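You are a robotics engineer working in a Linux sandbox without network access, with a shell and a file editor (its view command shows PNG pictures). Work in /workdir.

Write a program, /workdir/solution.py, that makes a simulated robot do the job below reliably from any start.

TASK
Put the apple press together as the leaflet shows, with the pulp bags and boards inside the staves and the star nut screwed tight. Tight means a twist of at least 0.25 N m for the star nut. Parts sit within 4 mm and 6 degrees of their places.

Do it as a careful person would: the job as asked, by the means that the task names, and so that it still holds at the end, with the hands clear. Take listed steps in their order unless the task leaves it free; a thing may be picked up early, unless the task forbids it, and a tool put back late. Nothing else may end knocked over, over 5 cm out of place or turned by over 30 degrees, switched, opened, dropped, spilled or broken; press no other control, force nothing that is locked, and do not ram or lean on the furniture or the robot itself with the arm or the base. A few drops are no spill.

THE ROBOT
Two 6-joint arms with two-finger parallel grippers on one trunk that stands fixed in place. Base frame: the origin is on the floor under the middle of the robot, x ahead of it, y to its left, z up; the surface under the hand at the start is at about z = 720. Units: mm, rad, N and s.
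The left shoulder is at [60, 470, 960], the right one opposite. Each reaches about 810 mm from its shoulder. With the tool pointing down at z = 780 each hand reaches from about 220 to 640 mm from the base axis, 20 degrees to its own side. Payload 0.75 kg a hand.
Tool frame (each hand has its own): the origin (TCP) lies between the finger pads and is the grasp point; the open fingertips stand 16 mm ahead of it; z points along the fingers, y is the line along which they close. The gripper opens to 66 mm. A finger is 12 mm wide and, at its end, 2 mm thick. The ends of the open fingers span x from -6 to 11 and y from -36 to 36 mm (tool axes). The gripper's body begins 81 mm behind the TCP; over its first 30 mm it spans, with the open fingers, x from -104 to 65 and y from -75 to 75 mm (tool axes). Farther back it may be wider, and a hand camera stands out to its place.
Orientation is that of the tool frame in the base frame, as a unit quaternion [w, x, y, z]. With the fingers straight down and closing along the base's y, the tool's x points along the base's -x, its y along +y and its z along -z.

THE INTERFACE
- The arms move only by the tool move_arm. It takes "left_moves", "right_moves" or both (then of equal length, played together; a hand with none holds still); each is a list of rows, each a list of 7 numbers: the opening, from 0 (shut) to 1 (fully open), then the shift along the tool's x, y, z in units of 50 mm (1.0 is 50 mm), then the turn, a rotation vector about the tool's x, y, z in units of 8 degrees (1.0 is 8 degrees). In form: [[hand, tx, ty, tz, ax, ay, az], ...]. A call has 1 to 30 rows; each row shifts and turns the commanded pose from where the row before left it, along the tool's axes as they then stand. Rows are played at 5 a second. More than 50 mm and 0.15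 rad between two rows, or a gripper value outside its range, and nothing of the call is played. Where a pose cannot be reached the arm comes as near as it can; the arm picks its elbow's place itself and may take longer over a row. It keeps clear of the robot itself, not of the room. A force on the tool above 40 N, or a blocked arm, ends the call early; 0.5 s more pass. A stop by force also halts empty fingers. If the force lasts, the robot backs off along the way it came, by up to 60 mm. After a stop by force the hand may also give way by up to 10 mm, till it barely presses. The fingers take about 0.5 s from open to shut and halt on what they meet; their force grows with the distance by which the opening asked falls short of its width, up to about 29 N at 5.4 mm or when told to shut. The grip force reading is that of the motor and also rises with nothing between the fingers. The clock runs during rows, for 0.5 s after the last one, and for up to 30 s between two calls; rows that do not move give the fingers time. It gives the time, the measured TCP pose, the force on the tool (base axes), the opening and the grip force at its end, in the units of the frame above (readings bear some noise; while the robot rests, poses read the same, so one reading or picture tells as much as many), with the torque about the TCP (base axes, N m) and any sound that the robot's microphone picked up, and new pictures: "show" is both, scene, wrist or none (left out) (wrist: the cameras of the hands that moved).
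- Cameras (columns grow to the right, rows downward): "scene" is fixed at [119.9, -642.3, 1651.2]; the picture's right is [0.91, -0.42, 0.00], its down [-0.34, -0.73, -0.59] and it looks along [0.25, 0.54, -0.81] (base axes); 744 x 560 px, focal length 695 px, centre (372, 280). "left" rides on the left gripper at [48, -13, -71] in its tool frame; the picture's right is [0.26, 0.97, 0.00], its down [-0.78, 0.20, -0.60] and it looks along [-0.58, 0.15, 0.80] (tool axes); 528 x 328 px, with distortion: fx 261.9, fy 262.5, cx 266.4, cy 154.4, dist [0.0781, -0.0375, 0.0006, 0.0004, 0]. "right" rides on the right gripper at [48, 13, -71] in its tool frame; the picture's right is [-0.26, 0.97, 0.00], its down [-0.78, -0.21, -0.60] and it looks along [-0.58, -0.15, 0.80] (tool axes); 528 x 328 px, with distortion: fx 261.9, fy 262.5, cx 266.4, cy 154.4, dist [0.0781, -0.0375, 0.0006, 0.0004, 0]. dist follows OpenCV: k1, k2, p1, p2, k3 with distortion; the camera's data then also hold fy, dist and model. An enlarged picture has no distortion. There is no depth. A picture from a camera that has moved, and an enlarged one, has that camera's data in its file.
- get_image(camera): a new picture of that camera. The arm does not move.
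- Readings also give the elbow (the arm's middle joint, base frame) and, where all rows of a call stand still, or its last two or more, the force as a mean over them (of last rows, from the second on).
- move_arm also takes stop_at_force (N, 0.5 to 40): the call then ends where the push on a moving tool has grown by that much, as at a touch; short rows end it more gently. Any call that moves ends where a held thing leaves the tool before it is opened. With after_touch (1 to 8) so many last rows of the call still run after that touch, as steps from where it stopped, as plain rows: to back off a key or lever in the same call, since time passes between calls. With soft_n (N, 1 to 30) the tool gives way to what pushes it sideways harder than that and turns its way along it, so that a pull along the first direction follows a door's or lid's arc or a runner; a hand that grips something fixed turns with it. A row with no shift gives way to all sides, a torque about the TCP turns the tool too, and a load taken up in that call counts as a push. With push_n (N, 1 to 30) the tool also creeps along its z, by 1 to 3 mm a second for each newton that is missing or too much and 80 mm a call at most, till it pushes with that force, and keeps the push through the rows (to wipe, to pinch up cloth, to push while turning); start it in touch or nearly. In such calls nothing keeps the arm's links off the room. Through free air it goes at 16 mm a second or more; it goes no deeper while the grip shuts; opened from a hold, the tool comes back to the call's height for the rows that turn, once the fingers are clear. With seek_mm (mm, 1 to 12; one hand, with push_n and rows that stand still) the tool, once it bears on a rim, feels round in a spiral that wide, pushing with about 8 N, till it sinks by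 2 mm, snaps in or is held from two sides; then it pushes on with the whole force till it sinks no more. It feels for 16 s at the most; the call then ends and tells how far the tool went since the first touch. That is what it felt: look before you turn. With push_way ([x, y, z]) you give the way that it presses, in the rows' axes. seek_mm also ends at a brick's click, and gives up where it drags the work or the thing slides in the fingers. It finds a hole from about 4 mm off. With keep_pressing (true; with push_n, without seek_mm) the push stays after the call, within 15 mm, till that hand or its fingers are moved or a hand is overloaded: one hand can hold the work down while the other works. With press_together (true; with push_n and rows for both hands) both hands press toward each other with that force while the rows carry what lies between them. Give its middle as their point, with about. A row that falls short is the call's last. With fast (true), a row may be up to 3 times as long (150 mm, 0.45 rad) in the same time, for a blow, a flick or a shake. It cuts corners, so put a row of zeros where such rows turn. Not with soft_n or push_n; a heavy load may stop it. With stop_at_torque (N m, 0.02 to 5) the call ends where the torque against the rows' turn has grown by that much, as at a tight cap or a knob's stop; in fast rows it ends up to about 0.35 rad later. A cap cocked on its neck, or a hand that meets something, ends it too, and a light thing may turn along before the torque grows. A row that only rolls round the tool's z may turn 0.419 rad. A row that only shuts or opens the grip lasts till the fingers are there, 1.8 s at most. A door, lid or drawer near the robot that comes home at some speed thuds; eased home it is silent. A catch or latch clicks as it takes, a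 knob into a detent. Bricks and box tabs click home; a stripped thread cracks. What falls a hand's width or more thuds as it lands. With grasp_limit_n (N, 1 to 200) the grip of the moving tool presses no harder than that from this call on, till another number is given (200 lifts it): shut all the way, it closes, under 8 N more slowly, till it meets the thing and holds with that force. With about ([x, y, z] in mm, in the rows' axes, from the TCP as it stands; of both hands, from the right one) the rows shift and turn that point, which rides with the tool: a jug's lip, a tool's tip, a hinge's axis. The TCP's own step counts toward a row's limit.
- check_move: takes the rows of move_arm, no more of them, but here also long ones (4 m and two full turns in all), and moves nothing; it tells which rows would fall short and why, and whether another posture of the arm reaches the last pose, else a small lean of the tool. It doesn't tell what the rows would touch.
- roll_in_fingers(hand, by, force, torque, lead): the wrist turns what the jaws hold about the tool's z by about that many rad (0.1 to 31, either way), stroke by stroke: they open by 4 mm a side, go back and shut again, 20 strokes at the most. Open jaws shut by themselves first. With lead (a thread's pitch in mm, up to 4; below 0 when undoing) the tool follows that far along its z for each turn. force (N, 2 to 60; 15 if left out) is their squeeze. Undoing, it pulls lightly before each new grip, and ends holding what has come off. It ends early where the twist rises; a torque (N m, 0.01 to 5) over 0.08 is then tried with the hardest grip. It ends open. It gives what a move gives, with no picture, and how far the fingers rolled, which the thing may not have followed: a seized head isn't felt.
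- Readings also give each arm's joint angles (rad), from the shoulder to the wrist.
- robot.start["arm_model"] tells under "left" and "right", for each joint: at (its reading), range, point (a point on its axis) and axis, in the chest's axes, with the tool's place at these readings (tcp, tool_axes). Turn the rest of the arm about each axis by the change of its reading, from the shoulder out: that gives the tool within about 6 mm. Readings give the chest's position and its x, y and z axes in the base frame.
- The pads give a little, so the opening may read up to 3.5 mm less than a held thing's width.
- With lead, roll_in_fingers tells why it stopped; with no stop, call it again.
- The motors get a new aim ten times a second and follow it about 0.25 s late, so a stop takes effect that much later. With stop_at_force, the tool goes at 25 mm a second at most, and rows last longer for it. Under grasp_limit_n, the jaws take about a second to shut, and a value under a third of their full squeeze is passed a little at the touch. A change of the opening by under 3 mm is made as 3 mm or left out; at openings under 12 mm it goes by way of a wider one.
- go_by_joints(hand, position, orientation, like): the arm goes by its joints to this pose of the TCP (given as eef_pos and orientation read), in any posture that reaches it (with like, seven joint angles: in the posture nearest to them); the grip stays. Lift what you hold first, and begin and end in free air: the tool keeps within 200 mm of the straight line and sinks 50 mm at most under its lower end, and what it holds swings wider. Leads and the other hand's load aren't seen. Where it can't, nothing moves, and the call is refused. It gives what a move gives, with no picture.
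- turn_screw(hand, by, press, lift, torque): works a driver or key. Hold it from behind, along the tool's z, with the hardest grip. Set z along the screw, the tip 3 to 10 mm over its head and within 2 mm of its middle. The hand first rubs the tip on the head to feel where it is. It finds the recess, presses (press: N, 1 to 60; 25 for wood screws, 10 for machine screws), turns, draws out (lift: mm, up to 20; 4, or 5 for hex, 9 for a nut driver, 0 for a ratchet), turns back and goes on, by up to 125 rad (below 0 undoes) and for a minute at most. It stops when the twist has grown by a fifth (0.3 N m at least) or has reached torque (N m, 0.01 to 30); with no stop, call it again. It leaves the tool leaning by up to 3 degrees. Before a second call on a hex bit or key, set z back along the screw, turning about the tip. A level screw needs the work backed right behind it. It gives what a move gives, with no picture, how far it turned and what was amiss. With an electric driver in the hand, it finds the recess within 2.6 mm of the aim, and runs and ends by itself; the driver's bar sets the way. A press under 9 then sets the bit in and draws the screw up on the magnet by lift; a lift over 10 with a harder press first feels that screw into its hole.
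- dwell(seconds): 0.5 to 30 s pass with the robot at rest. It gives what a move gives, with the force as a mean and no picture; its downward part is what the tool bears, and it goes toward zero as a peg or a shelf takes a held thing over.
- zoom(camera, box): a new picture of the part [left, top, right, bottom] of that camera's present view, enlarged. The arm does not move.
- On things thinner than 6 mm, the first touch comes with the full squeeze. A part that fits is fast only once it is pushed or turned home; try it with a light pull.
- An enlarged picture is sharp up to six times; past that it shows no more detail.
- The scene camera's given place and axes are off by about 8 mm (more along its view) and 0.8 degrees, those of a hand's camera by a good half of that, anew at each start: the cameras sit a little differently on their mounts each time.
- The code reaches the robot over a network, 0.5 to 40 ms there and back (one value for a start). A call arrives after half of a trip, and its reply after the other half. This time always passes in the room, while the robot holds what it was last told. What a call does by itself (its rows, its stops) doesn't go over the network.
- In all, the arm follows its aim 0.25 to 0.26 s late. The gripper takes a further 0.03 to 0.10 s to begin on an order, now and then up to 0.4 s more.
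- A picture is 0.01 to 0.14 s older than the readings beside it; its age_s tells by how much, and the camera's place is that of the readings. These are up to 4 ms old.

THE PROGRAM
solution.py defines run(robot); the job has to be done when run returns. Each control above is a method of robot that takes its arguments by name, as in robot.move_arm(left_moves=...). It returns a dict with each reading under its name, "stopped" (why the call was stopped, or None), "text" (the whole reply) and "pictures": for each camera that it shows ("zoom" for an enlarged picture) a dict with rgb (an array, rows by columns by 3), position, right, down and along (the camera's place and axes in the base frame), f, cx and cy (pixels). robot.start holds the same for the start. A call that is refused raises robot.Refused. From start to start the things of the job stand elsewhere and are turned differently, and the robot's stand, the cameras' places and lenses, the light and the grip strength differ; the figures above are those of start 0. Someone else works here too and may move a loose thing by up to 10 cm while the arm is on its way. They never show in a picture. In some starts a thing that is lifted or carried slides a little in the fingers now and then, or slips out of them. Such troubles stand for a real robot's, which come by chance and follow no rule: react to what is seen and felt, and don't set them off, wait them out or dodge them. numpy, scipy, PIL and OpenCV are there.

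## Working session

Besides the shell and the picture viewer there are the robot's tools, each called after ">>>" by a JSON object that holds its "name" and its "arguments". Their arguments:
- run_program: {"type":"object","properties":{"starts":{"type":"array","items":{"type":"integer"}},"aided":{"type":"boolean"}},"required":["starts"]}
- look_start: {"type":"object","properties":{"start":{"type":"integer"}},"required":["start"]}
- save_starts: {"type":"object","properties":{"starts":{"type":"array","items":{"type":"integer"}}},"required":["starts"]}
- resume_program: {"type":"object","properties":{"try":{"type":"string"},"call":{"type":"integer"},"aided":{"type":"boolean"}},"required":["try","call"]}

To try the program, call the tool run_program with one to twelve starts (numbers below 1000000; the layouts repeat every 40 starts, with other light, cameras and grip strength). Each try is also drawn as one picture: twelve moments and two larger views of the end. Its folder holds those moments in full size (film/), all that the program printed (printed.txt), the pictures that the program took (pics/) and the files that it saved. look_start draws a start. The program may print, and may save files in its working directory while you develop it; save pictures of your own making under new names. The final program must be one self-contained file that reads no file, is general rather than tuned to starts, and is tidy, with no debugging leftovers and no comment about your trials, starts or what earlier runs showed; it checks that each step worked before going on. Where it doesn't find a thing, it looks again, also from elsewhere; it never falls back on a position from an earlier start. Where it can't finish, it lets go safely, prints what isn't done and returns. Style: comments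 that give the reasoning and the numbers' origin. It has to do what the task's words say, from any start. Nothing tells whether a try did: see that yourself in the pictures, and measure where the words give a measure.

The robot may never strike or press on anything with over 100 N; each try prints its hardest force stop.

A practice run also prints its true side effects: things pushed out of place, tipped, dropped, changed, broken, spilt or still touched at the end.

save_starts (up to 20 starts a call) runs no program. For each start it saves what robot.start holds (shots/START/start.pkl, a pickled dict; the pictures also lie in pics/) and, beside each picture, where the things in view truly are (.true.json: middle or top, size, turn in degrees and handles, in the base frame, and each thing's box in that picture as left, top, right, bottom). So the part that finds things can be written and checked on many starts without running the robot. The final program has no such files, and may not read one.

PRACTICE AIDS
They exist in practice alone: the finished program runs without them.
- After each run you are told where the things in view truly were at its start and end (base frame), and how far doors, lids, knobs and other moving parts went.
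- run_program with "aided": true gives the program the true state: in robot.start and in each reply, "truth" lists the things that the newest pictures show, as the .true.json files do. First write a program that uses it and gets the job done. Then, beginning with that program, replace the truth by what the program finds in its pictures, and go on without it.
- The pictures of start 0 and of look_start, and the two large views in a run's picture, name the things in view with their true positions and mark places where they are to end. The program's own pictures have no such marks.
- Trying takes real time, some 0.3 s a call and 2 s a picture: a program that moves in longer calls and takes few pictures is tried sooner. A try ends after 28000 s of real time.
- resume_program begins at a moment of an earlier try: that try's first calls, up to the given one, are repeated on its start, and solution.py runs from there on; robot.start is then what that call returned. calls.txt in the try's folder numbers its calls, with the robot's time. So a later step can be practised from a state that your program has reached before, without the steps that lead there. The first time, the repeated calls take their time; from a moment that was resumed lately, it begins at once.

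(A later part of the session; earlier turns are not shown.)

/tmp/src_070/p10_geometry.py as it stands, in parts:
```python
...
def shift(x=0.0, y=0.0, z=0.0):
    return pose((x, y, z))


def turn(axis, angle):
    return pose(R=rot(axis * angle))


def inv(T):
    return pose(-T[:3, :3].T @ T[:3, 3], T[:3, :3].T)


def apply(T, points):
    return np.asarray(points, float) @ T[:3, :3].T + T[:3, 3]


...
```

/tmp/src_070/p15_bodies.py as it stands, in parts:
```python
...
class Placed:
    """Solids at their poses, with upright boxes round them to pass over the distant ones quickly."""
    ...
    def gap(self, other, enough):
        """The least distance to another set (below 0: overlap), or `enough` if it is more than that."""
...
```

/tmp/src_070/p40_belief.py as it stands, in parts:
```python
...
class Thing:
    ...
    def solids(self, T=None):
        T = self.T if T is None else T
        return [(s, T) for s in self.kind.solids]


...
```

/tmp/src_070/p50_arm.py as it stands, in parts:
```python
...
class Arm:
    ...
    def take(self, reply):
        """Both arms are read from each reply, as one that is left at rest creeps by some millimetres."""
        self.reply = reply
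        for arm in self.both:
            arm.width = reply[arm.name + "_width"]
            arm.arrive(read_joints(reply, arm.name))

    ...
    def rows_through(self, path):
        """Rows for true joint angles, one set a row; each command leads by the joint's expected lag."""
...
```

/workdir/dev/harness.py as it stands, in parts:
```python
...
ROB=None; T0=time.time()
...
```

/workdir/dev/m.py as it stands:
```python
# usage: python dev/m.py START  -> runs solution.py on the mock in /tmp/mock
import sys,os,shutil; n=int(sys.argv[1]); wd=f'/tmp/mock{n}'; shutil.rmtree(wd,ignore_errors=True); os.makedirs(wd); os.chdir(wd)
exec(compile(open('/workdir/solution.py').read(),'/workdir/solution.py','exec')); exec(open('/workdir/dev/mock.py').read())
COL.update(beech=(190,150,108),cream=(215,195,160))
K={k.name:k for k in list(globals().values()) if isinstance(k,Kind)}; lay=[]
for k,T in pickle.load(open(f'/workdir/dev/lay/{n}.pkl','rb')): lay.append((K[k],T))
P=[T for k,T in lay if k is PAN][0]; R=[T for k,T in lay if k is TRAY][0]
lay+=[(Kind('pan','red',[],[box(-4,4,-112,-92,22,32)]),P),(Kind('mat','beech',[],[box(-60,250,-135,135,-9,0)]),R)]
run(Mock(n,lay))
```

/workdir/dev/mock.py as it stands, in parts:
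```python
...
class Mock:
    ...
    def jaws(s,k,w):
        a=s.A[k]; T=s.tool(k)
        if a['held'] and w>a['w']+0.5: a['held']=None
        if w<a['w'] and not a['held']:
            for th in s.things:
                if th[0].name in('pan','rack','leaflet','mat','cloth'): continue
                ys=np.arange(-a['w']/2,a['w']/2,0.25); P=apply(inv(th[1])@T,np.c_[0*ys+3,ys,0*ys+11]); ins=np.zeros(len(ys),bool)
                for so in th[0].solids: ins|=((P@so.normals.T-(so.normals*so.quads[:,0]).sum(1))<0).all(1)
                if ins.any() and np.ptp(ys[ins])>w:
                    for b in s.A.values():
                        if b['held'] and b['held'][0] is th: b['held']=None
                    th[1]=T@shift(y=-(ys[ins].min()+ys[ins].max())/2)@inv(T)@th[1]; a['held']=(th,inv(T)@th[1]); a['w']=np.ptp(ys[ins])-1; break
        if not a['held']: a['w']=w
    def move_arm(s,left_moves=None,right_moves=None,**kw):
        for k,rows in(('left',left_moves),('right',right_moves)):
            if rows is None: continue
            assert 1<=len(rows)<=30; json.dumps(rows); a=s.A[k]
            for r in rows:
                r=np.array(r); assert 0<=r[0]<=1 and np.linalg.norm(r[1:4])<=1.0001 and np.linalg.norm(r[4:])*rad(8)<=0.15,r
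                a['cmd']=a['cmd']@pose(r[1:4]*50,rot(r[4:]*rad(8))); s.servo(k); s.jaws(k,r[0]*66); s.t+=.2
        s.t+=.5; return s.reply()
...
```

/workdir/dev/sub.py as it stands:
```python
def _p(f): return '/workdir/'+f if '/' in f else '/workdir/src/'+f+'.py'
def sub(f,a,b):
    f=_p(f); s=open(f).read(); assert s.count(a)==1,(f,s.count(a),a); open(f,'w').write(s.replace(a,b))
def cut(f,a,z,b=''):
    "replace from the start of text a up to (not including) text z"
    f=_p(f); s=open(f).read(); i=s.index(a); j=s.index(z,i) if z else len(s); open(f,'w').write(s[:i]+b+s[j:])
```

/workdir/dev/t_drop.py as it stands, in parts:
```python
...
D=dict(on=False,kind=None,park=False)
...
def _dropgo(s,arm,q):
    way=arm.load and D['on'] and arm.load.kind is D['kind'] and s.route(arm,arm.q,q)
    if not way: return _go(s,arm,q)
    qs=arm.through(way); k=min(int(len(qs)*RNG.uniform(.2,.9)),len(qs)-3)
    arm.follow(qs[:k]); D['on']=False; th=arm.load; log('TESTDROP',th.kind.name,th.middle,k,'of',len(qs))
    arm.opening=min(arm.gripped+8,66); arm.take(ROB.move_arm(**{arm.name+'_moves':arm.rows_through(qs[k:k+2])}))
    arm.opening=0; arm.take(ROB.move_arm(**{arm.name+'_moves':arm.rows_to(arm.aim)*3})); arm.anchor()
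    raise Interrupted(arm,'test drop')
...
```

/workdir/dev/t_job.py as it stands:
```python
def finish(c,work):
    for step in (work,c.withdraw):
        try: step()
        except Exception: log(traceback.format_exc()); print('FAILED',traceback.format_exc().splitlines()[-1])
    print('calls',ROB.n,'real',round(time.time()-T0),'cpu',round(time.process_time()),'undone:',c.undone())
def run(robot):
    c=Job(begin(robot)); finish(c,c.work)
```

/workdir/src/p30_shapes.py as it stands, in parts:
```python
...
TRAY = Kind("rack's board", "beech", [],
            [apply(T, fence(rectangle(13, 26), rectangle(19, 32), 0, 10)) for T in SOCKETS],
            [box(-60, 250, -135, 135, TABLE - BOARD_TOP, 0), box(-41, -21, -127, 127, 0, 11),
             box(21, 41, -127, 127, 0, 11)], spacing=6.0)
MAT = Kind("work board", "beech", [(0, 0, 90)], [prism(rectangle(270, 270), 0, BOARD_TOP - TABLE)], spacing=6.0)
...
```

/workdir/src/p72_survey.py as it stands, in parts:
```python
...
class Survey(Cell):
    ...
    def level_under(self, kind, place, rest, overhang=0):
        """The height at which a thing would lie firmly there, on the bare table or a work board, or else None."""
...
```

```bash
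cd /workdir; python - <<'EOF'
exec(open('/workdir/dev/sub.py').read())
sub('dev/mock.py',"        if a['held'] and w>a['w']+0.5: a['held']=None\n","""        if a['held'] and w>a['w']+0.5:
            th=a['held'][0]; a['held']=None
            if 'D' in globals() and D.get('falling'):
                rest=th[0].rests[-(th[0].name=='nut')][0]; p=apply(th[1],th[0].mesh.middle)
                for k_ in range(999):
                    T_=shift(*(p[:2]+s.rng.normal(size=2)*(10+k_)),720)@turn(Z,s.rng.uniform(0,7))@rest
                    if D['job'].level_under(th[0],T_@inv(rest),rest) and Placed([(b,T_) for b in th[0].solids]).gap(Placed([(b,U) for K,U in s.things if K.name!='mat' and K is not MAT and U is not th[1] for b in K.solids[K is TRAY:]]),15)>=15: break
                th[1]=shift(z=D['job'].level_under(th[0],T_@inv(rest),rest)-720)@T_
""")
sub('dev/t_drop.py',"    arm.opening=min(arm.gripped+8,66); arm.take(ROB.move_arm(**{arm.name+'_moves':arm.rows_through(qs[k:k+2])}))","    D.update(falling=1,job=s); arm.opening=min(arm.gripped+8,66); arm.take(ROB.move_arm(**{arm.name+'_moves':arm.rows_through(qs[k:k+2])})); D['falling']=0")
EOF
python dev/build.py dev/harness.py dev/h_job.py dev/t_job.py dev/t_drop.py; time timeout 550 python dev/m.py 0 2>&1 | tail; grep -E "TESTDROP|RESULT|examine|identify|blobs|MODE|Error" /tmp/mock0/log.txt | cut -c1-200 | head -60
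```

```text
3405 lines
Making sure again: test drop
A hoop has slipped out of the fingers.
Making sure again: test drop
A block has slipped out of the fingers.
Making sure again: test drop
A washer has slipped out of the fingers.
Making sure again: test drop
A nut has slipped out of the fingers.
['bag 98-166 ok', 'bag 166-261 ok', 'board 261-324 ok', 'board 324-392 ok', 'hoop 392-485 ok', 'block 485-536 ok', 'washer 536-590 ok', 'nut 590-663 ok']
calls 666 real 179 cpu 232 undone: put in 12 x stave, put in 1 x hoop, put in 1 x block, put in 1 x washer, put in 1 x nut, screw the nut tight
  98   122 MODE early
 112   140 TESTDROP bag [ 381.08 -215.93  902.78] 10 of 36
 128   155 blobs bag [array([ 401., -284.,  748.]), array([ 401., -284.,  838.]), array([ 381., -264.,  918.])]
 134   161 identify 1.41 bag
 134   161 examine True bag at [ 390.87 -271.42  776.75] -> [ 391.89 -268.63  776.89] up [ 0. -0.  1.]
 166   191 RESULT bag 98-166 ok
 179   206 TESTDROP bag [506.7  -94.45 886.04] 17 of 24
 199   226 blobs bag [array([588.,  44., 768.]), array([558.,  44., 848.]), array([618., -26., 728.])]
 205   235 identify 1.61 bag
 205   235 examine True bag at [583.41  42.85 767.31] -> [582.59  44.72 763.2 ] up [-0.  0.  1.]
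 261   302 RESULT bag 166-261 ok
 273   314 TESTDROP board [ 541.81 -166.45  843.59] 4 of 12
 291   331 blobs board [array([ 513., -215.,  748.]), array([ 513., -185.,  818.]), array([ 423., -195.,  768.])]
 297   341 identify 1.78 board
 297   341 examine True board at [ 519.16 -214.27  739.04] -> [ 518.29 -214.46  737.34] up [ 0. -0.  1.]
 324   367 RESULT board 261-324 ok
 338   383 TESTDROP board [479.6  -88.89 933.44] 15 of 24
 358   404 blobs board [array([ 519., -195.,  728.]), array([ 419., -185.,  758.]), array([ 499., -195.,  798.])]
 364   410 identify 1.71 board
 364   410 examine True board at [ 512.96 -203.63  738.41] -> [ 512.67 -205.27  737.31] up [-0.  0.  1.]
 392   440 RESULT board 324-392 ok
 403   463 TESTDROP hoop [461.59   1.48 952.81] 27 of 32
 415   477 identify 0.39 hoop
 415   477 examine False hoop at [453.45 -34.66 874.74] -> [454.8  -34.32 836.54] up [0.06 0.37 0.93]
 430   490 blobs hoop []
 464   531 blobs hoop [array([370., 470., 728.]), array([310., 540., 728.]), array([350., 410., 798.])]
 470   538 identify 1.62 hoop
 470   538 examine True hoop at [317.68 480.46 742.33] -> [318.3  480.48 742.44] up [-0.  0.  1.]
 485   558 RESULT hoop 392-485 ok
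 494   572 TESTDROP block [ 400.08 -108.63  928.45] 11 of 21
 512   592 blobs block [array([ 463., -229.,  728.]), array([ 433., -219.,  788.]), array([453., -59., 848.])]
 518   599 identify 1.63 block
 518   599 examine True block at [ 455.78 -233.69  741.2 ] -> [ 454.23 -232.26  743.3 ] up [-0.  0.  1.]
 536   624 RESULT block 485-536 ok
 547   641 TESTDROP washer [377.1  -66.92 906.69] 16 of 32
 567   663 blobs washer [array([519., -51., 918.]), array([519.,  69., 918.]), array([ 519., -161.,  918.])]
 573   669 identify 1.66 washer
 573   669 examine True washer at [303.88 -92.66 728.21] -> [303.89 -93.41 726.04] up [ 0. -0.  1.]
 590   694 RESULT washer 536-590 ok
 599   707 TESTDROP nut [ 482.52 -320.39  855.48] 5 of 19
 616   725 blobs nut [array([ 471., -282.,  728.]), array([ 451., -302.,  768.]), array([ 441., -142.,  838.])]
 622   732 identify 1.51 nut
 622   732 examine True nut at [ 460.07 -288.24  731.75] -> [ 459.55 -287.9   743.03] up [ 0.  0. -1.]
 663   789 RESULT nut 590-663 ok
real	2m59.925s
user	3m51.476s
sys	0m0.491s
```

>>> {"name": "run_program", "arguments": {"starts": [30,33,34,37,39,21,24,26,3,12], "aided": true}}

```text
start 30: the program ran to its end; ended at 1165 s after 628 calls; force stops 1, the hardest at 40 N; side effects: none; picture: runs/073_start30/film.png
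truly, at the start (base frame, mm): apple press pan middle [448.0, 77.0, 810.0], turned -89.0 degrees; oak stave middle [372.0, 440.0, 789.0], turned -90.0 degrees; oak stave middle [372.0, 396.0, 789.0], turned -90.0 degrees; oak stave middle [372.0, 352.0, 789.0], turned -90.0 degrees; oak stave middle [372.0, 308.0, 789.0], turned -90.0 degrees; oak stave middle [372.0, 264.0, 789.0], turned -90.0 degrees; oak stave middle [372.0, 220.0, 789.0], turned -90.0 degrees; oak stave middle [434.0, 440.0, 789.0], turned -90.0 degrees; oak stave middle [434.0, 396.0, 789.0], turned -90.0 degrees; oak stave middle [434.0, 352.0, 789.0], turned -90.0 degrees; oak stave middle [434.0, 308.0, 789.0], turned -90.0 degrees; oak stave middle [434.0, 264.0, 789.0], turned -90.0 degrees; oak stave middle [434.0, 220.0, 789.0], turned -90.0 degrees; basket hoop middle [600.0, 404.0, 751.0], turned -115.0 degrees; pulp bag middle [345.0, -28.0, 762.0], turned -177.0 degrees; half-round pressing board middle [570.0, -125.0, 737.0], turned -84.0 degrees
truly, at the end (base frame, mm): apple press pan middle [448.0, 77.0, 810.0], turned -89.0 degrees; oak stave middle [372.0, 440.0, 789.0], turned -90.0 degrees; oak stave middle [372.0, 396.0, 789.0], turned -90.0 degrees; oak stave middle [372.0, 352.0, 789.0], turned -90.0 degrees; oak stave middle [372.0, 308.0, 789.0], turned -90.0 degrees; oak stave middle [372.0, 264.0, 789.0], turned -90.0 degrees; oak stave middle [372.0, 220.0, 789.0], turned -90.0 degrees; oak stave middle [434.0, 440.0, 789.0], turned -90.0 degrees; oak stave middle [434.0, 396.0, 789.0], turned -90.0 degrees; oak stave middle [434.0, 352.0, 789.0], turned -90.0 degrees; oak stave middle [434.0, 308.0, 789.0], turned -90.0 degrees; oak stave middle [434.0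, 264.0, 789.0], turned -90.0 degrees; oak stave middle [434.0, 220.0, 789.0], turned -90.0 degrees; basket hoop middle [574.0, 369.0, 751.0], turned 119.0 degrees; pulp bag middle [350.0, -32.0, 741.0], turned 179.0 degrees; half-round pressing board middle [641.0, 42.0, 728.0], turned -87.0 degrees
ay: no way was found to move a bag
Trying another way: no way was found to move a bag
Trying another way: no way was found to move a bag
Trying another way: no way was found to move a bag
Trying another way: no way was found to move a bag
Making sure again: test drop
A board has slipped out of the fingers.
Making sure again: test drop
A board has slipped out of the fingers.
Making sure again: test drop
A hoop has slipped out of the fingers.
Making sure again: stopped in row 20 (left hand): the held thing left the tool; the commanded pose is now the measured one
A hoop has slipped out of the fingers.
Making sure again: test drop
A block has slipped out of the fingers.
Making sure again: test drop
A washer has slipped out of the fingers.
Trying another way: no way was found to move a washer
Trying another way: no way was found to move a washer
Trying another way: no way was found to move a washer
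Trying another way: no way was found to move a washer
Trying another way: no way was found to move a washer
Trying another way: no way was found to move a washer
Trying another way: no way was found to move a washer
Trying another way: no way was found to move a washer
Trying another way: no way was found to move a washer
Trying another way: no way was found to move a washer
Trying another way: no way was found to move a washer
Trying another way: no way was found to move a washer
Trying another way: no way was found to move a washer
Trying another way: no way was found to move a washer
Trying another way: no way was found to move a washer
Trying another way: no way was found to move a washer
Trying another way: no way was found to move a washer
Trying another way: no way was found to move a washer
Trying another way: no way was found to move a washer
Trying another way: no way was found to move a washer
Trying another way: no way was found to move a washer
Trying another way: no way was found to move a washer
Trying another way: no way was found to move a washer
Trying another way: no way was found to move a washer
Making sure again: test drop
A nut has slipped out of the fingers.
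['bag 232-244 FAIL a bag would not go into its place', 'board 244-334 ok', 'board 334-383 ok', 'hoop 383-445 ok', 'block 445-492 ok', 'washer 492-539 FAIL a washer would not go into its place', 'nut 539-626 ok']
calls 628 real 2308 cpu 640 undone: put in 1 x bag, put in 2 x board, put in 12 x stave, put in 1 x hoop, put in 1 x block, put in 1 x washer, put in 1 x nut, screw the nut tight

start 33: the program ran to its end; ended at 1510 s after 1064 calls; force stops 0; side effects: none; picture: runs/073_start33/film.png
truly, at the start (base frame, mm): apple press pan middle [405.0, 126.0, 810.0], turned -88.0 degrees; oak stave middle [332.0, 509.0, 789.0], turned -92.0 degrees; oak stave middle [331.0, 465.0, 789.0], turned -92.0 degrees; oak stave middle [329.0, 421.0, 789.0], turned -92.0 degrees; oak stave middle [328.0, 377.0, 789.0], turned -92.0 degrees; oak stave middle [326.0, 333.0, 789.0], turned -92.0 degrees; oak stave middle [324.0, 289.0, 789.0], turned -92.0 degrees; oak stave middle [394.0, 506.0, 789.0], turned -92.0 degrees; oak stave middle [393.0, 462.0, 789.0], turned -92.0 degrees; oak stave middle [391.0, 419.0, 789.0], turned -92.0 degrees; oak stave middle [390.0, 375.0, 789.0], turned -92.0 degrees; oak stave middle [388.0, 331.0, 789.0], turned -92.0 degrees; oak stave middle [386.0, 287.0, 789.0], turned -92.0 degrees; basket hoop middle [515.0, 414.0, 751.0], turned -179.0 degrees; pulp bag middle [314.0, -102.0, 771.0], turned 58.0 degrees; half-round pressing board middle [521.0, -93.0, 737.0], turned -90.0 degrees
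truly, at the end (base frame, mm): apple press pan middle [405.0, 126.0, 810.0], turned -88.0 degrees; oak stave middle [467.0, 159.0, 810.0], turned -58.0 degrees; oak stave middle [445.0, 180.0, 810.0], turned -27.0 degrees; oak stave middle [419.0, 66.0, 810.0], turned -178.0 degrees; oak stave middle [477.0, 130.0, 810.0], turned 92.0 degrees; oak stave middle [470.0, 98.0, 810.0], turned 62.0 degrees; oak stave middle [449.0, 75.0, 810.0], turned -149.0 degrees; oak stave middle [413.0, 188.0, 810.0], turned -178.0 degrees; oak stave middle [383.0, 178.0, 810.0], turned 33.0 degrees; oak stave middle [362.0, 155.0, 810.0], turned -119.0 degrees; oak stave middle [356.0, 125.0, 810.0], turned -88.0 degrees; oak stave middle [364.0, 94.0, 810.0], turned -59.0 degrees; oak stave middle [388.0, 73.0, 810.0], turned -29.0 degrees; basket hoop middle [417.0, 128.0, 874.0], turned 92.0 degrees; pulp bag middle [388.0, 124.0, 792.0], turned 91.0 degrees; half-round pressing board middle [445.0, 129.0, 843.0], turned -88.0 degrees
ther way: no way was found to move a washer
Trying another way: no way was found to move a washer
Trying another way: no way was found to move a washer
Trying another way: no way was found to move a washer
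Trying another way: no way was found to move a washer
Trying another way: no way was found to move a washer
Trying another way: no way was found to move a washer
Trying another way: no way was found to move a washer
Trying another way: no way was found to move a washer
Trying another way: no way was found to move a washer
Trying another way: no way was found to move a washer
Trying another way: no way was found to move a washer
Trying another way: no way was found to move a washer
Trying another way: no way was found to move a washer
Trying another way: no way was found to move a washer
Trying another way: no way was found to move a washer
Trying another way: no way was found to move a washer
Trying another way: no way was found to move a washer
Making sure again: test drop
A nut has slipped out of the fingers.
Trying another way: no way was found to move a nut
Trying another way: no way was found to move a nut
Trying another way: no way was found to move a nut
Trying another way: no way was found to move a nut
Trying another way: no way was found to move a nut
Trying another way: no way was found to move a nut
Trying another way: no way was found to move a nut
Trying another way: no way was found to move a nut
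Trying another way: no way was found to move a nut
Trying another way: no way was found to move a nut
Trying another way: no way was found to move a nut
Trying another way: no way was found to move a nut
Trying another way: no way was found to move a nut
Trying another way: no way was found to move a nut
Trying another way: no way was found to move a nut
Trying another way: no way was found to move a nut
Trying another way: no way was found to move a nut
Trying another way: no way was found to move a nut
Trying another way: no way was found to move a nut
Trying another way: no way was found to move a nut
Trying another way: no way was found to move a nut
Trying another way: no way was found to move a nut
Trying another way: no way was found to move a nut
Trying another way: no way was found to move a nut
['hoop 685-784 ok', 'block 784-910 ok', 'washer 910-970 FAIL a washer would not go into its place', 'nut 970-1062 FAIL a nut would not go into its place']
calls 1064 real 2666 cpu 627 undone: put in 1 x washer, put in 1 x nut, screw the nut tight

start 34: the program ran to its end; ended at 1470 s after 1037 calls; force stops 0; side effects: none; picture: runs/073_start34/film.png
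truly, at the start (base frame, mm): apple press pan middle [395.0, -87.0, 810.0], turned -97.0 degrees; oak stave middle [246.0, 295.0, 789.0], turned -82.0 degrees; oak stave middle [252.0, 251.0, 789.0], turned -82.0 degrees; oak stave middle [259.0, 208.0, 789.0], turned -82.0 degrees; oak stave middle [265.0, 164.0, 789.0], turned -82.0 degrees; oak stave middle [272.0, 121.0, 789.0], turned -82.0 degrees; oak stave middle [278.0, 77.0, 789.0], turned -82.0 degrees; oak stave middle [307.0, 304.0, 789.0], turned -82.0 degrees; oak stave middle [313.0, 260.0, 789.0], turned -82.0 degrees; oak stave middle [320.0, 217.0, 789.0], turned -82.0 degrees; oak stave middle [326.0, 173.0, 789.0], turned -82.0 degrees; oak stave middle [333.0, 130.0, 789.0], turned -82.0 degrees; oak stave middle [339.0, 86.0, 789.0], turned -82.0 degrees; basket hoop middle [456.0, 265.0, 751.0], turned -66.0 degrees; pulp bag middle [250.0, -268.0, 771.0], turned 144.0 degrees; half-round pressing board middle [467.0, -259.0, 737.0], turned 89.0 degrees
truly, at the end (base frame, mm): apple press pan middle [395.0, -87.0, 810.0], turned -97.0 degrees; oak stave middle [413.0, -28.0, 810.0], turned 173.0 degrees; oak stave middle [349.0, -112.0, 810.0], turned -68.0 degrees; oak stave middle [345.0, -80.0, 810.0], turned -97.0 degrees; oak stave middle [466.0, -96.0, 810.0], turned -97.0 degrees; oak stave middle [430.0, -147.0, 810.0], turned 23.0 degrees; oak stave middle [454.0, -125.0, 810.0], turned -127.0 degrees; oak stave middle [357.0, -51.0, 810.0], turned 53.0 degrees; oak stave middle [462.0, -64.0, 810.0], turned -67.0 degrees; oak stave middle [443.0, -39.0, 810.0], turned -37.0 degrees; oak stave middle [397.0, -151.0, 810.0], turned 173.0 degrees; oak stave middle [382.0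, -32.0, 810.0], turned -156.0 degrees; oak stave middle [368.0, -137.0, 810.0], turned -37.0 degrees; basket hoop middle [491.0, 154.0, 747.0], turned 173.0 degrees; pulp bag middle [433.0, -93.0, 792.0], turned -98.0 degrees; half-round pressing board middle [434.0, -94.0, 843.0], turned -97.0 degrees
Making sure again: test drop
A hoop has slipped out of the fingers.
Trying another way: no way was found to move a hoop
Trying another way: no way was found to move a hoop
Trying another way: no way was found to move a hoop
Trying another way: no way was found to move a hoop
Trying another way: no way was found to move a hoop
Trying another way: no way was found to move a hoop
Trying another way: no way was found to move a hoop
Trying another way: no way was found to move a hoop
Trying another way: no way was found to move a hoop
Trying another way: no way was found to move a hoop
Trying another way: no way was found to move a hoop
Trying another way: no way was found to move a hoop
Trying another way: no way was found to move a hoop
Trying another way: no way was found to move a hoop
Trying another way: no way was found to move a hoop
Trying another way: no way was found to move a hoop
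Trying another way: no way was found to move a hoop
Trying another way: no way was found to move a hoop
Trying another way: no way was found to move a hoop
Making sure again: test drop
A block has slipped out of the fingers.
Making sure again: test drop
A washer has slipped out of the fingers.
Making sure again: test drop
A nut has slipped out of the fingers.
['hoop 689-812 FAIL a hoop would not go into its place', 'block 812-933 FAIL a block was lost', 'washer 933-986 ok', 'nut 986-1035 ok']
calls 1037 real 2194 cpu 291 undone: put in 1 x hoop, put in 1 x block, put in 1 x washer, put in 1 x nut, screw the nut tight

start 37: the program ran to its end; ended at 1461 s after 862 calls; force stops 0; side effects: press block on the floor; picture: runs/073_start37/film.png
truly, at the start (base frame, mm): apple press pan middle [396.0, -81.0, 810.0], turned -92.0 degrees; oak stave middle [315.0, 287.0, 789.0], turned -85.0 degrees; oak stave middle [319.0, 244.0, 789.0], turned -85.0 degrees; oak stave middle [323.0, 200.0, 789.0], turned -85.0 degrees; oak stave middle [327.0, 156.0, 789.0], turned -85.0 degrees; oak stave middle [331.0, 112.0, 789.0], turned -85.0 degrees; oak stave middle [335.0, 68.0, 789.0], turned -85.0 degrees; oak stave middle [377.0, 293.0, 789.0], turned -85.0 degrees; oak stave middle [381.0, 249.0, 789.0], turned -85.0 degrees; oak stave middle [385.0, 205.0, 789.0], turned -85.0 degrees; oak stave middle [389.0, 162.0, 789.0], turned -85.0 degrees; oak stave middle [393.0, 118.0, 789.0], turned -85.0 degrees; oak stave middle [397.0, 74.0, 789.0], turned -85.0 degrees; basket hoop middle [538.0, 259.0, 751.0], turned -10.0 degrees; pulp bag middle [328.0, -293.0, 771.0], turned -90.0 degrees; half-round pressing board middle [521.0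, -293.0, 737.0], turned -90.0 degrees
truly, at the end (base frame, mm): apple press pan middle [396.0, -81.0, 810.0], turned -92.0 degrees; oak stave middle [316.0, 287.0, 789.0], turned -85.0 degrees; oak stave middle [319.0, 244.0, 789.0], turned -85.0 degrees; oak stave middle [323.0, 200.0, 789.0], turned -85.0 degrees; oak stave middle [326.0, 167.0, 790.0], turned -85.0 degrees; oak stave middle [329.0, 126.0, 789.0], turned -85.0 degrees; oak stave middle [328.0, 82.0, 789.0], turned -86.0 degrees; oak stave middle [377.0, 293.0, 789.0], turned -85.0 degrees; oak stave middle [381.0, 249.0, 789.0], turned -85.0 degrees; oak stave middle [385.0, 205.0, 789.0], turned -85.0 degrees; oak stave middle [389.0, 162.0, 789.0], turned -85.0 degrees; oak stave middle [393.0, 118.0, 789.0], turned -85.0 degrees; oak stave middle [397.0, 74.0, 789.0], turned -85.0 degrees; basket hoop middle [537.0, 181.0, 751.0], turned -100.0 degrees; pulp bag middle [379.0, -79.0, 792.0], turned 88.0 degrees; half-round pressing board middle [376.0, -80.0, 843.0], turned 90.0 degrees
Making sure again: test drop
A bag has slipped out of the fingers.
Making sure again: stopped in row 6 (right hand): the held thing left the tool; the commanded pose is now the measured one
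A washer has slipped out of the fingers.
Making sure again: test drop
A bag has slipped out of the fingers.
Making sure again: test drop
A board has slipped out of the fingers.
Making sure again: stopped in row 6 (right hand): the held thing left the tool; the commanded pose is now the measured one
A board has slipped out of the fingers.
Making sure again: test drop
A board has slipped out of the fingers.
Making sure again: test drop
A hoop has slipped out of the fingers.
Making sure again: test drop
A block has slipped out of the fingers.
Making sure again: test drop
A washer has slipped out of the fingers.
Making sure again: test drop
A nut has slipped out of the fingers.
Trying another way: no way was found to move a nut
Trying another way: no way was found to move a nut
Trying another way: no way was found to move a nut
Trying another way: no way was found to move a nut
Trying another way: no way was found to move a nut
Trying another way: no way was found to move a nut
Trying another way: no way was found to move a nut
Trying another way: no way was found to move a nut
Trying another way: no way was found to move a nut
Trying another way: no way was found to move a nut
Trying another way: no way was found to move a nut
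Trying another way: no way was found to move a nut
Trying another way: no way was found to move a nut
Trying another way: no way was found to move a nut
Trying another way: no way was found to move a nut
Trying another way: no way was found to move a nut
Trying another way: no way was found to move a nut
Trying another way: no way was found to move a nut
Trying another way: no way was found to move a nut
Trying another way: no way was found to move a nut
Trying another way: no way was found to move a nut
Trying another way: no way was found to move a nut
Trying another way: no way was found to move a nut
Trying another way: no way was found to move a nut
['bag 92-174 ok', 'bag 174-432 ok', 'board 432-535 ok', 'board 535-599 ok', 'hoop 599-648 ok', 'block 648-772 FAIL a block was lost', 'washer 772-822 ok', 'nut 822-860 FAIL a nut would not go into its place']
calls 862 real 2502 cpu 617 undone: put in 12 x stave, put in 1 x hoop, put in 1 x block, put in 1 x washer, put in 1 x nut, screw the nut tight

start 39: the program ran to its end; ended at 1660 s after 1211 calls; force stops 0; side effects: none; picture: runs/073_start39/film.png
truly, at the start (base frame, mm): apple press pan middle [515.0, 15.0, 810.0], turned -93.0 degrees; oak stave middle [447.0, 392.0, 789.0], turned -92.0 degrees; oak stave middle [445.0, 348.0, 789.0], turned -92.0 degrees; oak stave middle [444.0, 304.0, 789.0], turned -92.0 degrees; oak stave middle [442.0, 260.0, 789.0], turned -92.0 degrees; oak stave middle [440.0, 216.0, 789.0], turned -92.0 degrees; oak stave middle [439.0, 172.0, 789.0], turned -92.0 degrees; oak stave middle [509.0, 390.0, 789.0], turned -92.0 degrees; oak stave middle [507.0, 346.0, 789.0], turned -92.0 degrees; oak stave middle [506.0, 302.0, 789.0],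 turned -92.0 degrees; oak stave middle [504.0, 258.0, 789.0], turned -92.0 degrees; oak stave middle [502.0, 214.0, 789.0], turned -92.0 degrees; oak stave middle [501.0, 170.0, 789.0], turned -92.0 degrees; basket hoop middle [658.0, 367.0, 751.0], turned -104.0 degrees; pulp bag middle [462.0, -151.0, 771.0], turned 70.0 degrees; half-round pressing board middle [612.0, -188.0, 737.0], turned -92.0 degrees
truly, at the end (base frame, mm): apple press pan middle [515.0, 15.0, 810.0], turned -93.0 degrees; oak stave middle [554.0, -40.0, 810.0], turned -153.0 degrees; oak stave middle [523.0, -47.0, 810.0], turned 177.0 degrees; oak stave middle [577.0, -18.0, 810.0], turned -123.0 degrees; oak stave middle [580.0, 43.0, 810.0], turned 117.0 degrees; oak stave middle [587.0, 12.0, 810.0], turned -93.0 degrees; oak stave middle [559.0, 66.0, 810.0], turned 148.0 degrees; oak stave middle [472.0, -13.0, 810.0], turned 118.0 degrees; oak stave middle [474.0, 48.0, 810.0], turned 59.0 degrees; oak stave middle [497.0, 70.0, 810.0], turned -153.0 degrees; oak stave middle [493.0, -36.0, 810.0], turned 147.0 degrees; oak stave middle [529.0, 76.0, 810.0], turned 177.0 degrees; oak stave middle [465.0, 18.0, 810.0], turned -93.0 degrees; basket hoop middle [546.0, 182.0, 747.0], turned 52.0 degrees; pulp bag middle [556.0, 15.0, 792.0], turned -94.0 degrees; half-round pressing board middle [495.0, 22.0, 843.0], turned 86.0 degrees
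Making sure again: test drop
A hoop has slipped out of the fingers.
Trying another way: no way was found to move a hoop
Trying another way: no way was found to move a hoop
Trying another way: no way was found to move a hoop
Trying another way: no way was found to move a hoop
Trying another way: no way was found to move a hoop
Trying another way: no way was found to move a hoop
Trying another way: no way was found to move a hoop
Trying another way: no way was found to move a hoop
Trying another way: no way was found to move a hoop
Trying another way: no way was found to move a hoop
Trying another way: no way was found to move a hoop
Trying another way: no way was found to move a hoop
Trying another way: no way was found to move a hoop
Trying another way: no way was found to move a hoop
Trying another way: no way was found to move a hoop
Trying another way: no way was found to move a hoop
Trying another way: no way was found to move a hoop
Trying another way: no way was found to move a hoop
Trying another way: no way was found to move a hoop
Trying another way: no way was found to move a hoop
Trying another way: no way was found to move a hoop
Trying another way: no way was found to move a hoop
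Trying another way: no way was found to move a hoop
Trying another way: no way was found to move a hoop
Making sure again: test drop
A block has slipped out of the fingers.
Making sure again: test drop
A washer has slipped out of the fingers.
['hoop 960-1001 FAIL a hoop would not go into its place', 'block 1001-1106 ok', 'washer 1106-1209 ok']
calls 1211 real 2444 cpu 272 undone: put in 1 x hoop, put in 1 x block, put in 1 x washer, put in 1 x nut, screw the nut tight

start 21: the program ran to its end; ended at 1333 s after 1008 calls; force stops 0; side effects: press block on the floor; picture: runs/073_start21/film.png
truly, at the start (base frame, mm): apple press pan middle [380.0, -34.0, 810.0], turned -86.0 degrees; oak stave middle [288.0, 333.0, 789.0], turned -88.0 degrees; oak stave middle [289.0, 289.0, 789.0], turned -88.0 degrees; oak stave middle [290.0, 245.0, 789.0], turned -88.0 degrees; oak stave middle [291.0, 201.0, 789.0], turned -88.0 degrees; oak stave middle [292.0, 157.0, 789.0], turned -88.0 degrees; oak stave middle [294.0, 113.0, 789.0], turned -88.0 degrees; oak stave middle [350.0, 334.0, 789.0], turned -88.0 degrees; oak stave middle [351.0, 290.0, 789.0], turned -88.0 degrees; oak stave middle [352.0, 246.0, 789.0], turned -88.0 degrees; oak stave middle [353.0, 202.0, 789.0], turned -88.0 degrees; oak stave middle [354.0, 158.0, 789.0], turned -88.0 degrees; oak stave middle [356.0, 114.0, 789.0], turned -88.0 degrees; basket hoop middle [505.0, 292.0, 751.0], turned -156.0 degrees; pulp bag middle [256.0, -238.0, 771.0], turned -92.0 degrees; half-round pressing board middle [479.0, -203.0, 737.0], turned 174.0 degrees
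truly, at the end (base frame, mm): apple press pan middle [380.0, -34.0, 810.0], turned -86.0 degrees; oak stave middle [357.0, 18.0, 810.0], turned 34.0 degrees; oak stave middle [417.0, 22.0, 810.0], turned 154.0 degrees; oak stave middle [441.0, 1.0, 810.0], turned 124.0 degrees; oak stave middle [452.0, -29.0, 810.0], turned 94.0 degrees; oak stave middle [394.0, -94.0, 810.0], turned -175.0 degrees; oak stave middle [423.0, -82.0, 810.0], turned -146.0 degrees; oak stave middle [386.0, 28.0, 810.0], turned -176.0 degrees; oak stave middle [338.0, -65.0, 810.0], turned 124.0 degrees; oak stave middle [330.0, -37.0, 810.0], turned 94.0 degrees; oak stave middle [365.0, -85.0, 810.0], turned 154.0 degrees; oak stave middle [336.0, -6.0, 810.0], turned 64.0 degrees; oak stave middle [444.0, -61.0, 810.0], turned -116.0 degrees; basket hoop middle [413.0, -85.0, 845.0], turned 84.0 degrees; pulp bag middle [361.0, -36.0, 792.0], turned 93.0 degrees; half-round pressing board middle [418.0, -30.0, 843.0], turned -89.0 degrees
Making sure again: test drop
A hoop has slipped out of the fingers.
Making sure again: test drop
A block has slipped out of the fingers.
Making sure again: test drop
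A washer has slipped out of the fingers.
Making sure again: a nut is not where it was
Making sure again: test drop
A nut has slipped out of the fingers.
['hoop 665-752 ok', 'block 752-878 FAIL a block was lost', 'washer 878-938 ok', 'nut 938-1006 ok']
calls 1008 real 1973 cpu 210 undone: put in 1 x block, put in 1 x washer, put in 1 x nut, screw the nut tight

start 24: the program ran to its end; ended at 1117 s after 660 calls; force stops 1, the hardest at 40 N; side effects: press bag was dropped, not set down; press collar was dropped, not set down; press hoop was dropped, not set down; press nut was dropped, not set down; picture: runs/073_start24/film.png
truly, at the start (base frame, mm): apple press pan middle [409.0, -40.0, 810.0], turned -101.0 degrees; oak stave middle [300.0, 333.0, 789.0], turned -90.0 degrees; oak stave middle [300.0, 289.0, 789.0], turned -90.0 degrees; oak stave middle [300.0, 245.0, 789.0], turned -90.0 degrees; oak stave middle [299.0, 201.0, 789.0], turned -90.0 degrees; oak stave middle [299.0, 157.0, 789.0], turned -90.0 degrees; oak stave middle [299.0, 113.0, 789.0], turned -90.0 degrees; oak stave middle [362.0, 333.0, 789.0], turned -90.0 degrees; oak stave middle [362.0, 289.0, 789.0], turned -90.0 degrees; oak stave middle [361.0, 245.0, 789.0], turned -90.0 degrees; oak stave middle [361.0, 201.0, 789.0], turned -90.0 degrees; oak stave middle [361.0, 157.0, 789.0], turned -90.0 degrees; oak stave middle [361.0, 113.0, 789.0], turned -90.0 degrees; basket hoop middle [511.0, 277.0, 751.0], turned -162.0 degrees; pulp bag middle [294.0, -220.0, 771.0], turned 77.0 degrees; half-round pressing board middle [471.0, -243.0, 737.0], turned -90.0 degrees
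truly, at the end (base frame, mm): apple press pan middle [409.0, -40.0, 810.0], turned -101.0 degrees; oak stave middle [300.0, 333.0, 789.0], turned -90.0 degrees; oak stave middle [300.0, 289.0, 789.0], turned -90.0 degrees; oak stave middle [300.0, 245.0, 789.0], turned -90.0 degrees; oak stave middle [299.0, 201.0, 789.0], turned -90.0 degrees; oak stave middle [299.0, 157.0, 789.0], turned -90.0 degrees; oak stave middle [299.0, 113.0, 789.0], turned -90.0 degrees; oak stave middle [362.0, 333.0, 789.0], turned -90.0 degrees; oak stave middle [362.0, 289.0, 789.0], turned -90.0 degrees; oak stave middle [361.0, 245.0, 789.0], turned -90.0 degrees; oak stave middle [361.0, 201.0, 789.0], turned -90.0 degrees; oak stave middle [361.0, 157.0, 789.0], turned -90.0 degrees; oak stave middle [361.0, 113.0, 789.0], turned -90.0 degrees; basket hoop middle [538.0, 307.0, 751.0], turned 6.0 degrees; pulp bag middle [261.0, -132.0, 741.0], turned 106.0 degrees; half-round pressing board middle [313.0, 506.0, 728.0], turned 71.0 degrees
Making sure again: test drop
A bag has slipped out of the fingers.
Making sure again: a bag is not where it was
Making sure again: a bag is not where it was
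Making sure again: stopped in row 7 (right hand): the force on the tool passed its limit at 40 N (the readings are from after the stop); the commanded pose is now the measured one
Making sure again: a bag is not where it was
Trying another way: no way was found to move a bag
Trying another way: no way was found to move a bag
Trying another way: no way was found to move a bag
Trying another way: no way was found to move a bag
Trying another way: no way was found to move a bag
Trying another way: no way was found to move a bag
Trying another way: no way was found to move a bag
Trying another way: no way was found to move a bag
Trying another way: no way was found to move a bag
Trying another way: no way was found to move a bag
Trying another way: no way was found to move a bag
Trying another way: no way was found to move a bag
Trying another way: no way was found to move a bag
Trying another way: no way was found to move a bag
Trying another way: no way was found to move a bag
Trying another way: no way was found to move a bag
Trying another way: no way was found to move a bag
Trying another way: no way was found to move a bag
Trying another way: no way was found to move a bag
Trying another way: no way was found to move a bag
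Trying another way: no way was found to move a bag
Trying another way: no way was found to move a bag
Trying another way: no way was found to move a bag
Trying another way: no way was found to move a bag
Making sure again: test drop
A board has slipped out of the fingers.
Making sure again: test drop
A board has slipped out of the fingers.
Making sure again: test drop
A hoop has slipped out of the fingers.
Making sure again: test drop
A block has slipped out of the fingers.
Making sure again: test drop
A washer has slipped out of the fingers.
Making sure again: test drop
A nut has slipped out of the fingers.
['bag 107-308 ok', 'bag 308-330 FAIL a bag would not go into its place', 'board 330-401 ok', 'board 401-456 ok', 'hoop 456-507 ok', 'block 507-556 ok', 'washer 556-606 ok', 'nut 606-658 ok']
calls 660 real 2010 cpu 441 undone: put in 1 x bag, put in 2 x board, put in 12 x stave, put in 1 x hoop, put in 1 x block, put in 1 x washer, put in 1 x nut, screw the nut tight

start 26: the program ran to its end; ended at 1264 s after 714 calls; force stops 0; side effects: press bag is still touched; press collar was dropped, not set down; press bag was dropped, not set down; press hoop was dropped, not set down; press nut was dropped, not set down; picture: runs/073_start26/film.png
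truly, at the start (base frame, mm): apple press pan middle [416.0, 109.0, 810.0], turned 78.0 degrees; oak stave middle [316.0, 490.0, 789.0], turned -85.0 degrees; oak stave middle [320.0, 446.0, 789.0], turned -85.0 degrees; oak stave middle [323.0, 402.0, 789.0], turned -85.0 degrees; oak stave middle [327.0, 358.0, 789.0], turned -85.0 degrees; oak stave middle [330.0, 314.0, 789.0], turned -85.0 degrees; oak stave middle [334.0, 271.0, 789.0], turned -85.0 degrees; oak stave middle [378.0, 495.0, 789.0], turned -85.0 degrees; oak stave middle [381.0, 451.0, 789.0], turned -85.0 degrees; oak stave middle [385.0, 407.0, 789.0], turned -85.0 degrees; oak stave middle [388.0, 363.0, 789.0], turned -85.0 degrees; oak stave middle [392.0, 319.0, 789.0], turned -85.0 degrees; oak stave middle [395.0, 275.0, 789.0], turned -85.0 degrees; basket hoop middle [541.0, 357.0, 751.0], turned -8.0 degrees; pulp bag middle [317.0, -58.0, 771.0], turned 177.0 degrees; half-round pressing board middle [521.0, -97.0, 737.0], turned -91.0 degrees
truly, at the end (base frame, mm): apple press pan middle [416.0, 109.0, 810.0], turned 78.0 degrees; oak stave middle [316.0, 490.0, 789.0], turned -85.0 degrees; oak stave middle [320.0, 446.0, 789.0], turned -85.0 degrees; oak stave middle [323.0, 402.0, 789.0], turned -85.0 degrees; oak stave middle [327.0, 358.0, 789.0], turned -85.0 degrees; oak stave middle [330.0, 314.0, 789.0], turned -85.0 degrees; oak stave middle [334.0, 271.0, 789.0], turned -85.0 degrees; oak stave middle [378.0, 495.0, 789.0], turned -85.0 degrees; oak stave middle [382.0, 451.0, 789.0], turned -85.0 degrees; oak stave middle [385.0, 407.0, 789.0], turned -85.0 degrees; oak stave middle [388.0, 363.0, 789.0], turned -85.0 degrees; oak stave middle [392.0, 319.0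, 789.0], turned -85.0 degrees; oak stave middle [395.0, 275.0, 789.0], turned -85.0 degrees; basket hoop middle [517.0, 482.0, 751.0], turned -16.0 degrees; half-round pressing board middle [533.0, -173.0, 737.0], turned -31.0 degrees; pulp bag middle [540.0, -53.0, 750.0], turned 156.0 degrees
Making sure again: test drop
A bag has slipped out of the fingers.
Making sure again: test drop
A bag has slipped out of the fingers.
Making sure again: a board is not where it was
Making sure again: test drop
A board has slipped out of the fingers.
Making sure again: test drop
A board has slipped out of the fingers.
Making sure again: test drop
A hoop has slipped out of the fingers.
Making sure again: test drop
A block has slipped out of the fingers.
Making sure again: a washer is not where it was
Making sure again: test drop
A washer has slipped out of the fingers.
Making sure again: test drop
A nut has slipped out of the fingers.
['bag 99-230 FAIL a bag was lost', 'bag 230-327 FAIL a bag was lost', 'board 327-405 ok', 'board 405-488 ok', 'hoop 488-540 ok', 'block 540-590 ok', 'washer 590-665 ok', 'nut 665-712 ok']
calls 714 real 2021 cpu 322 undone: put in 2 x bag, put in 2 x board, put in 12 x stave, put in 1 x hoop, put in 1 x block, put in 1 x washer, put in 1 x nut, screw the nut tight

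start 3: the program ran to its end; ended at 1379 s after 967 calls; force stops 0; side effects: none; picture: runs/073_start3/film.png
truly, at the start (base frame, mm): apple press pan middle [463.0, 28.0, 810.0], turned -94.0 degrees; oak stave middle [323.0, 394.0, 789.0], turned -87.0 degrees; oak stave middle [326.0, 350.0, 789.0], turned -87.0 degrees; oak stave middle [328.0, 306.0, 789.0], turned -87.0 degrees; oak stave middle [330.0, 262.0, 789.0], turned -87.0 degrees; oak stave middle [333.0, 218.0, 789.0], turned -87.0 degrees; oak stave middle [335.0, 174.0, 789.0], turned -87.0 degrees; oak stave middle [385.0, 397.0, 789.0], turned -87.0 degrees; oak stave middle [387.0, 353.0, 789.0], turned -87.0 degrees; oak stave middle [390.0, 309.0, 789.0], turned -87.0 degrees; oak stave middle [392.0, 265.0, 789.0], turned -87.0 degrees; oak stave middle [394.0, 221.0, 789.0], turned -87.0 degrees; oak stave middle [397.0, 177.0, 789.0], turned -87.0 degrees; basket hoop middle [526.0, 306.0, 751.0], turned -163.0 degrees; pulp bag middle [326.0, -146.0, 771.0], turned 52.0 degrees; half-round pressing board middle [443.0, -269.0, 737.0], turned -162.0 degrees
truly, at the end (base frame, mm): apple press pan middle [463.0, 28.0, 810.0], turned -94.0 degrees; oak stave middle [471.0, -33.0, 810.0], turned -4.0 degrees; oak stave middle [508.0, 78.0, 810.0], turned -33.0 degrees; oak stave middle [535.0, 23.0, 810.0], turned -93.0 degrees; oak stave middle [529.0, 54.0, 810.0], turned -64.0 degrees; oak stave middle [501.0, -28.0, 810.0], turned -154.0 degrees; oak stave middle [525.0, -6.0, 810.0], turned -124.0 degrees; oak stave middle [479.0, 88.0, 810.0], turned -3.0 degrees; oak stave middle [424.0, 61.0, 810.0], turned 57.0 degrees; oak stave middle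 [448.0, 83.0, 810.0], turned -154.0 degrees; oak stave middle [414.0, 31.0, 810.0], turned -94.0 degrees; oak stave middle [420.0, 1.0, 810.0], turned -64.0 degrees; oak stave middle [440.0, -23.0, 810.0], turned -34.0 degrees; basket hoop middle [595.0, 162.0, 748.0], turned 23.0 degrees; pulp bag middle [445.0, 31.0, 792.0], turned 86.0 degrees; half-round pressing board middle [444.0, 29.0, 843.0], turned 86.0 degrees
Making sure again: test drop
A hoop has slipped out of the fingers.
Making sure again: test drop
A block has slipped out of the fingers.
Making sure again: test drop
A washer has slipped out of the fingers.
Making sure again: test drop
A nut has slipped out of the fingers.
['hoop 681-812 FAIL a hoop was lost', 'block 812-857 ok', 'washer 857-910 ok', 'nut 910-965 ok']
calls 967 real 2095 cpu 286 undone: put in 1 x hoop, put in 1 x block, put in 1 x washer, put in 1 x nut, screw the nut tight

start 12: the program ran to its end; ended at 2041 s after 1058 calls; force stops 0; side effects: none; picture: runs/073_start12/film.png
truly, at the start (base frame, mm): apple press pan middle [479.0, -162.0, 810.0], turned -88.0 degrees; oak stave middle [361.0, 245.0, 789.0], turned -88.0 degrees; oak stave middle [363.0, 201.0, 789.0], turned -88.0 degrees; oak stave middle [365.0, 157.0, 789.0], turned -88.0 degrees; oak stave middle [367.0, 113.0, 789.0], turned -88.0 degrees; oak stave middle [369.0, 69.0, 789.0], turned -88.0 degrees; oak stave middle [371.0, 25.0, 789.0], turned -88.0 degrees; oak stave middle [423.0, 248.0, 789.0], turned -88.0 degrees; oak stave middle [425.0, 204.0, 789.0], turned -88.0 degrees; oak stave middle [427.0, 160.0, 789.0], turned -88.0 degrees; oak stave middle [429.0, 116.0, 789.0], turned -88.0 degrees; oak stave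 middle [431.0, 72.0, 789.0], turned -88.0 degrees; oak stave middle [433.0, 28.0, 789.0], turned -88.0 degrees; basket hoop middle [552.0, 85.0, 751.0], turned 84.0 degrees; pulp bag middle [363.0, -345.0, 771.0], turned -145.0 degrees; half-round pressing board middle [578.0, -350.0, 737.0], turned -91.0 degrees
truly, at the end (base frame, mm): apple press pan middle [479.0, -162.0, 810.0], turned -88.0 degrees; oak stave middle [361.0, 245.0, 789.0], turned -88.0 degrees; oak stave middle [363.0, 201.0, 789.0], turned -88.0 degrees; oak stave middle [365.0, 157.0, 789.0], turned -88.0 degrees; oak stave middle [367.0, 113.0, 789.0], turned -88.0 degrees; oak stave middle [369.0, 69.0, 789.0], turned -88.0 degrees; oak stave middle [371.0, 25.0, 789.0], turned -88.0 degrees; oak stave middle [423.0, 248.0, 789.0], turned -88.0 degrees; oak stave middle [425.0, 204.0, 789.0], turned -88.0 degrees; oak stave middle [427.0, 160.0, 789.0], turned -88.0 degrees; oak stave middle [429.0, 116.0, 789.0], turned -88.0 degrees; oak stave middle [431.0, 72.0, 789.0], turned -88.0 degrees; oak stave middle [433.0, 28.0, 789.0], turned -88.0 degrees; basket hoop middle [570.0, 38.0, 751.0], turned 91.0 degrees; pulp bag middle [519.0, -161.0, 792.0], turned -88.0 degrees; half-round pressing board middle [683.0, -294.0, 728.0], turned -104.0 degrees
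Making sure again: test drop
A bag has slipped out of the fingers.
Trying another way: no way was found to move a bag
Trying another way: no way was found to move a bag
Trying another way: no way was found to move a bag
Trying another way: no way was found to move a bag
Trying another way: no way was found to move a bag
Making sure again: test drop
A board has slipped out of the fingers.
Making sure again: test drop
A board has slipped out of the fingers.
Making sure again: test drop
A hoop has slipped out of the fingers.
Making sure again: test drop
A block has slipped out of the fingers.
Making sure again: test drop
A washer has slipped out of the fingers.
Making sure again: test drop
A nut has slipped out of the fingers.
['bag 91-160 ok', 'bag 160-691 FAIL a bag would not go into its place', 'board 691-770 ok', 'board 770-852 ok', 'hoop 852-907 ok', 'block 907-956 ok', 'washer 956-1006 ok', 'nut 1006-1056 ok']
calls 1058 real 3028 cpu 674 undone: put in 1 x bag, put in 2 x board, put in 12 x stave, put in 1 x hoop, put in 1 x block, put in 1 x washer, put in 1 x nut, screw the nut tight
```

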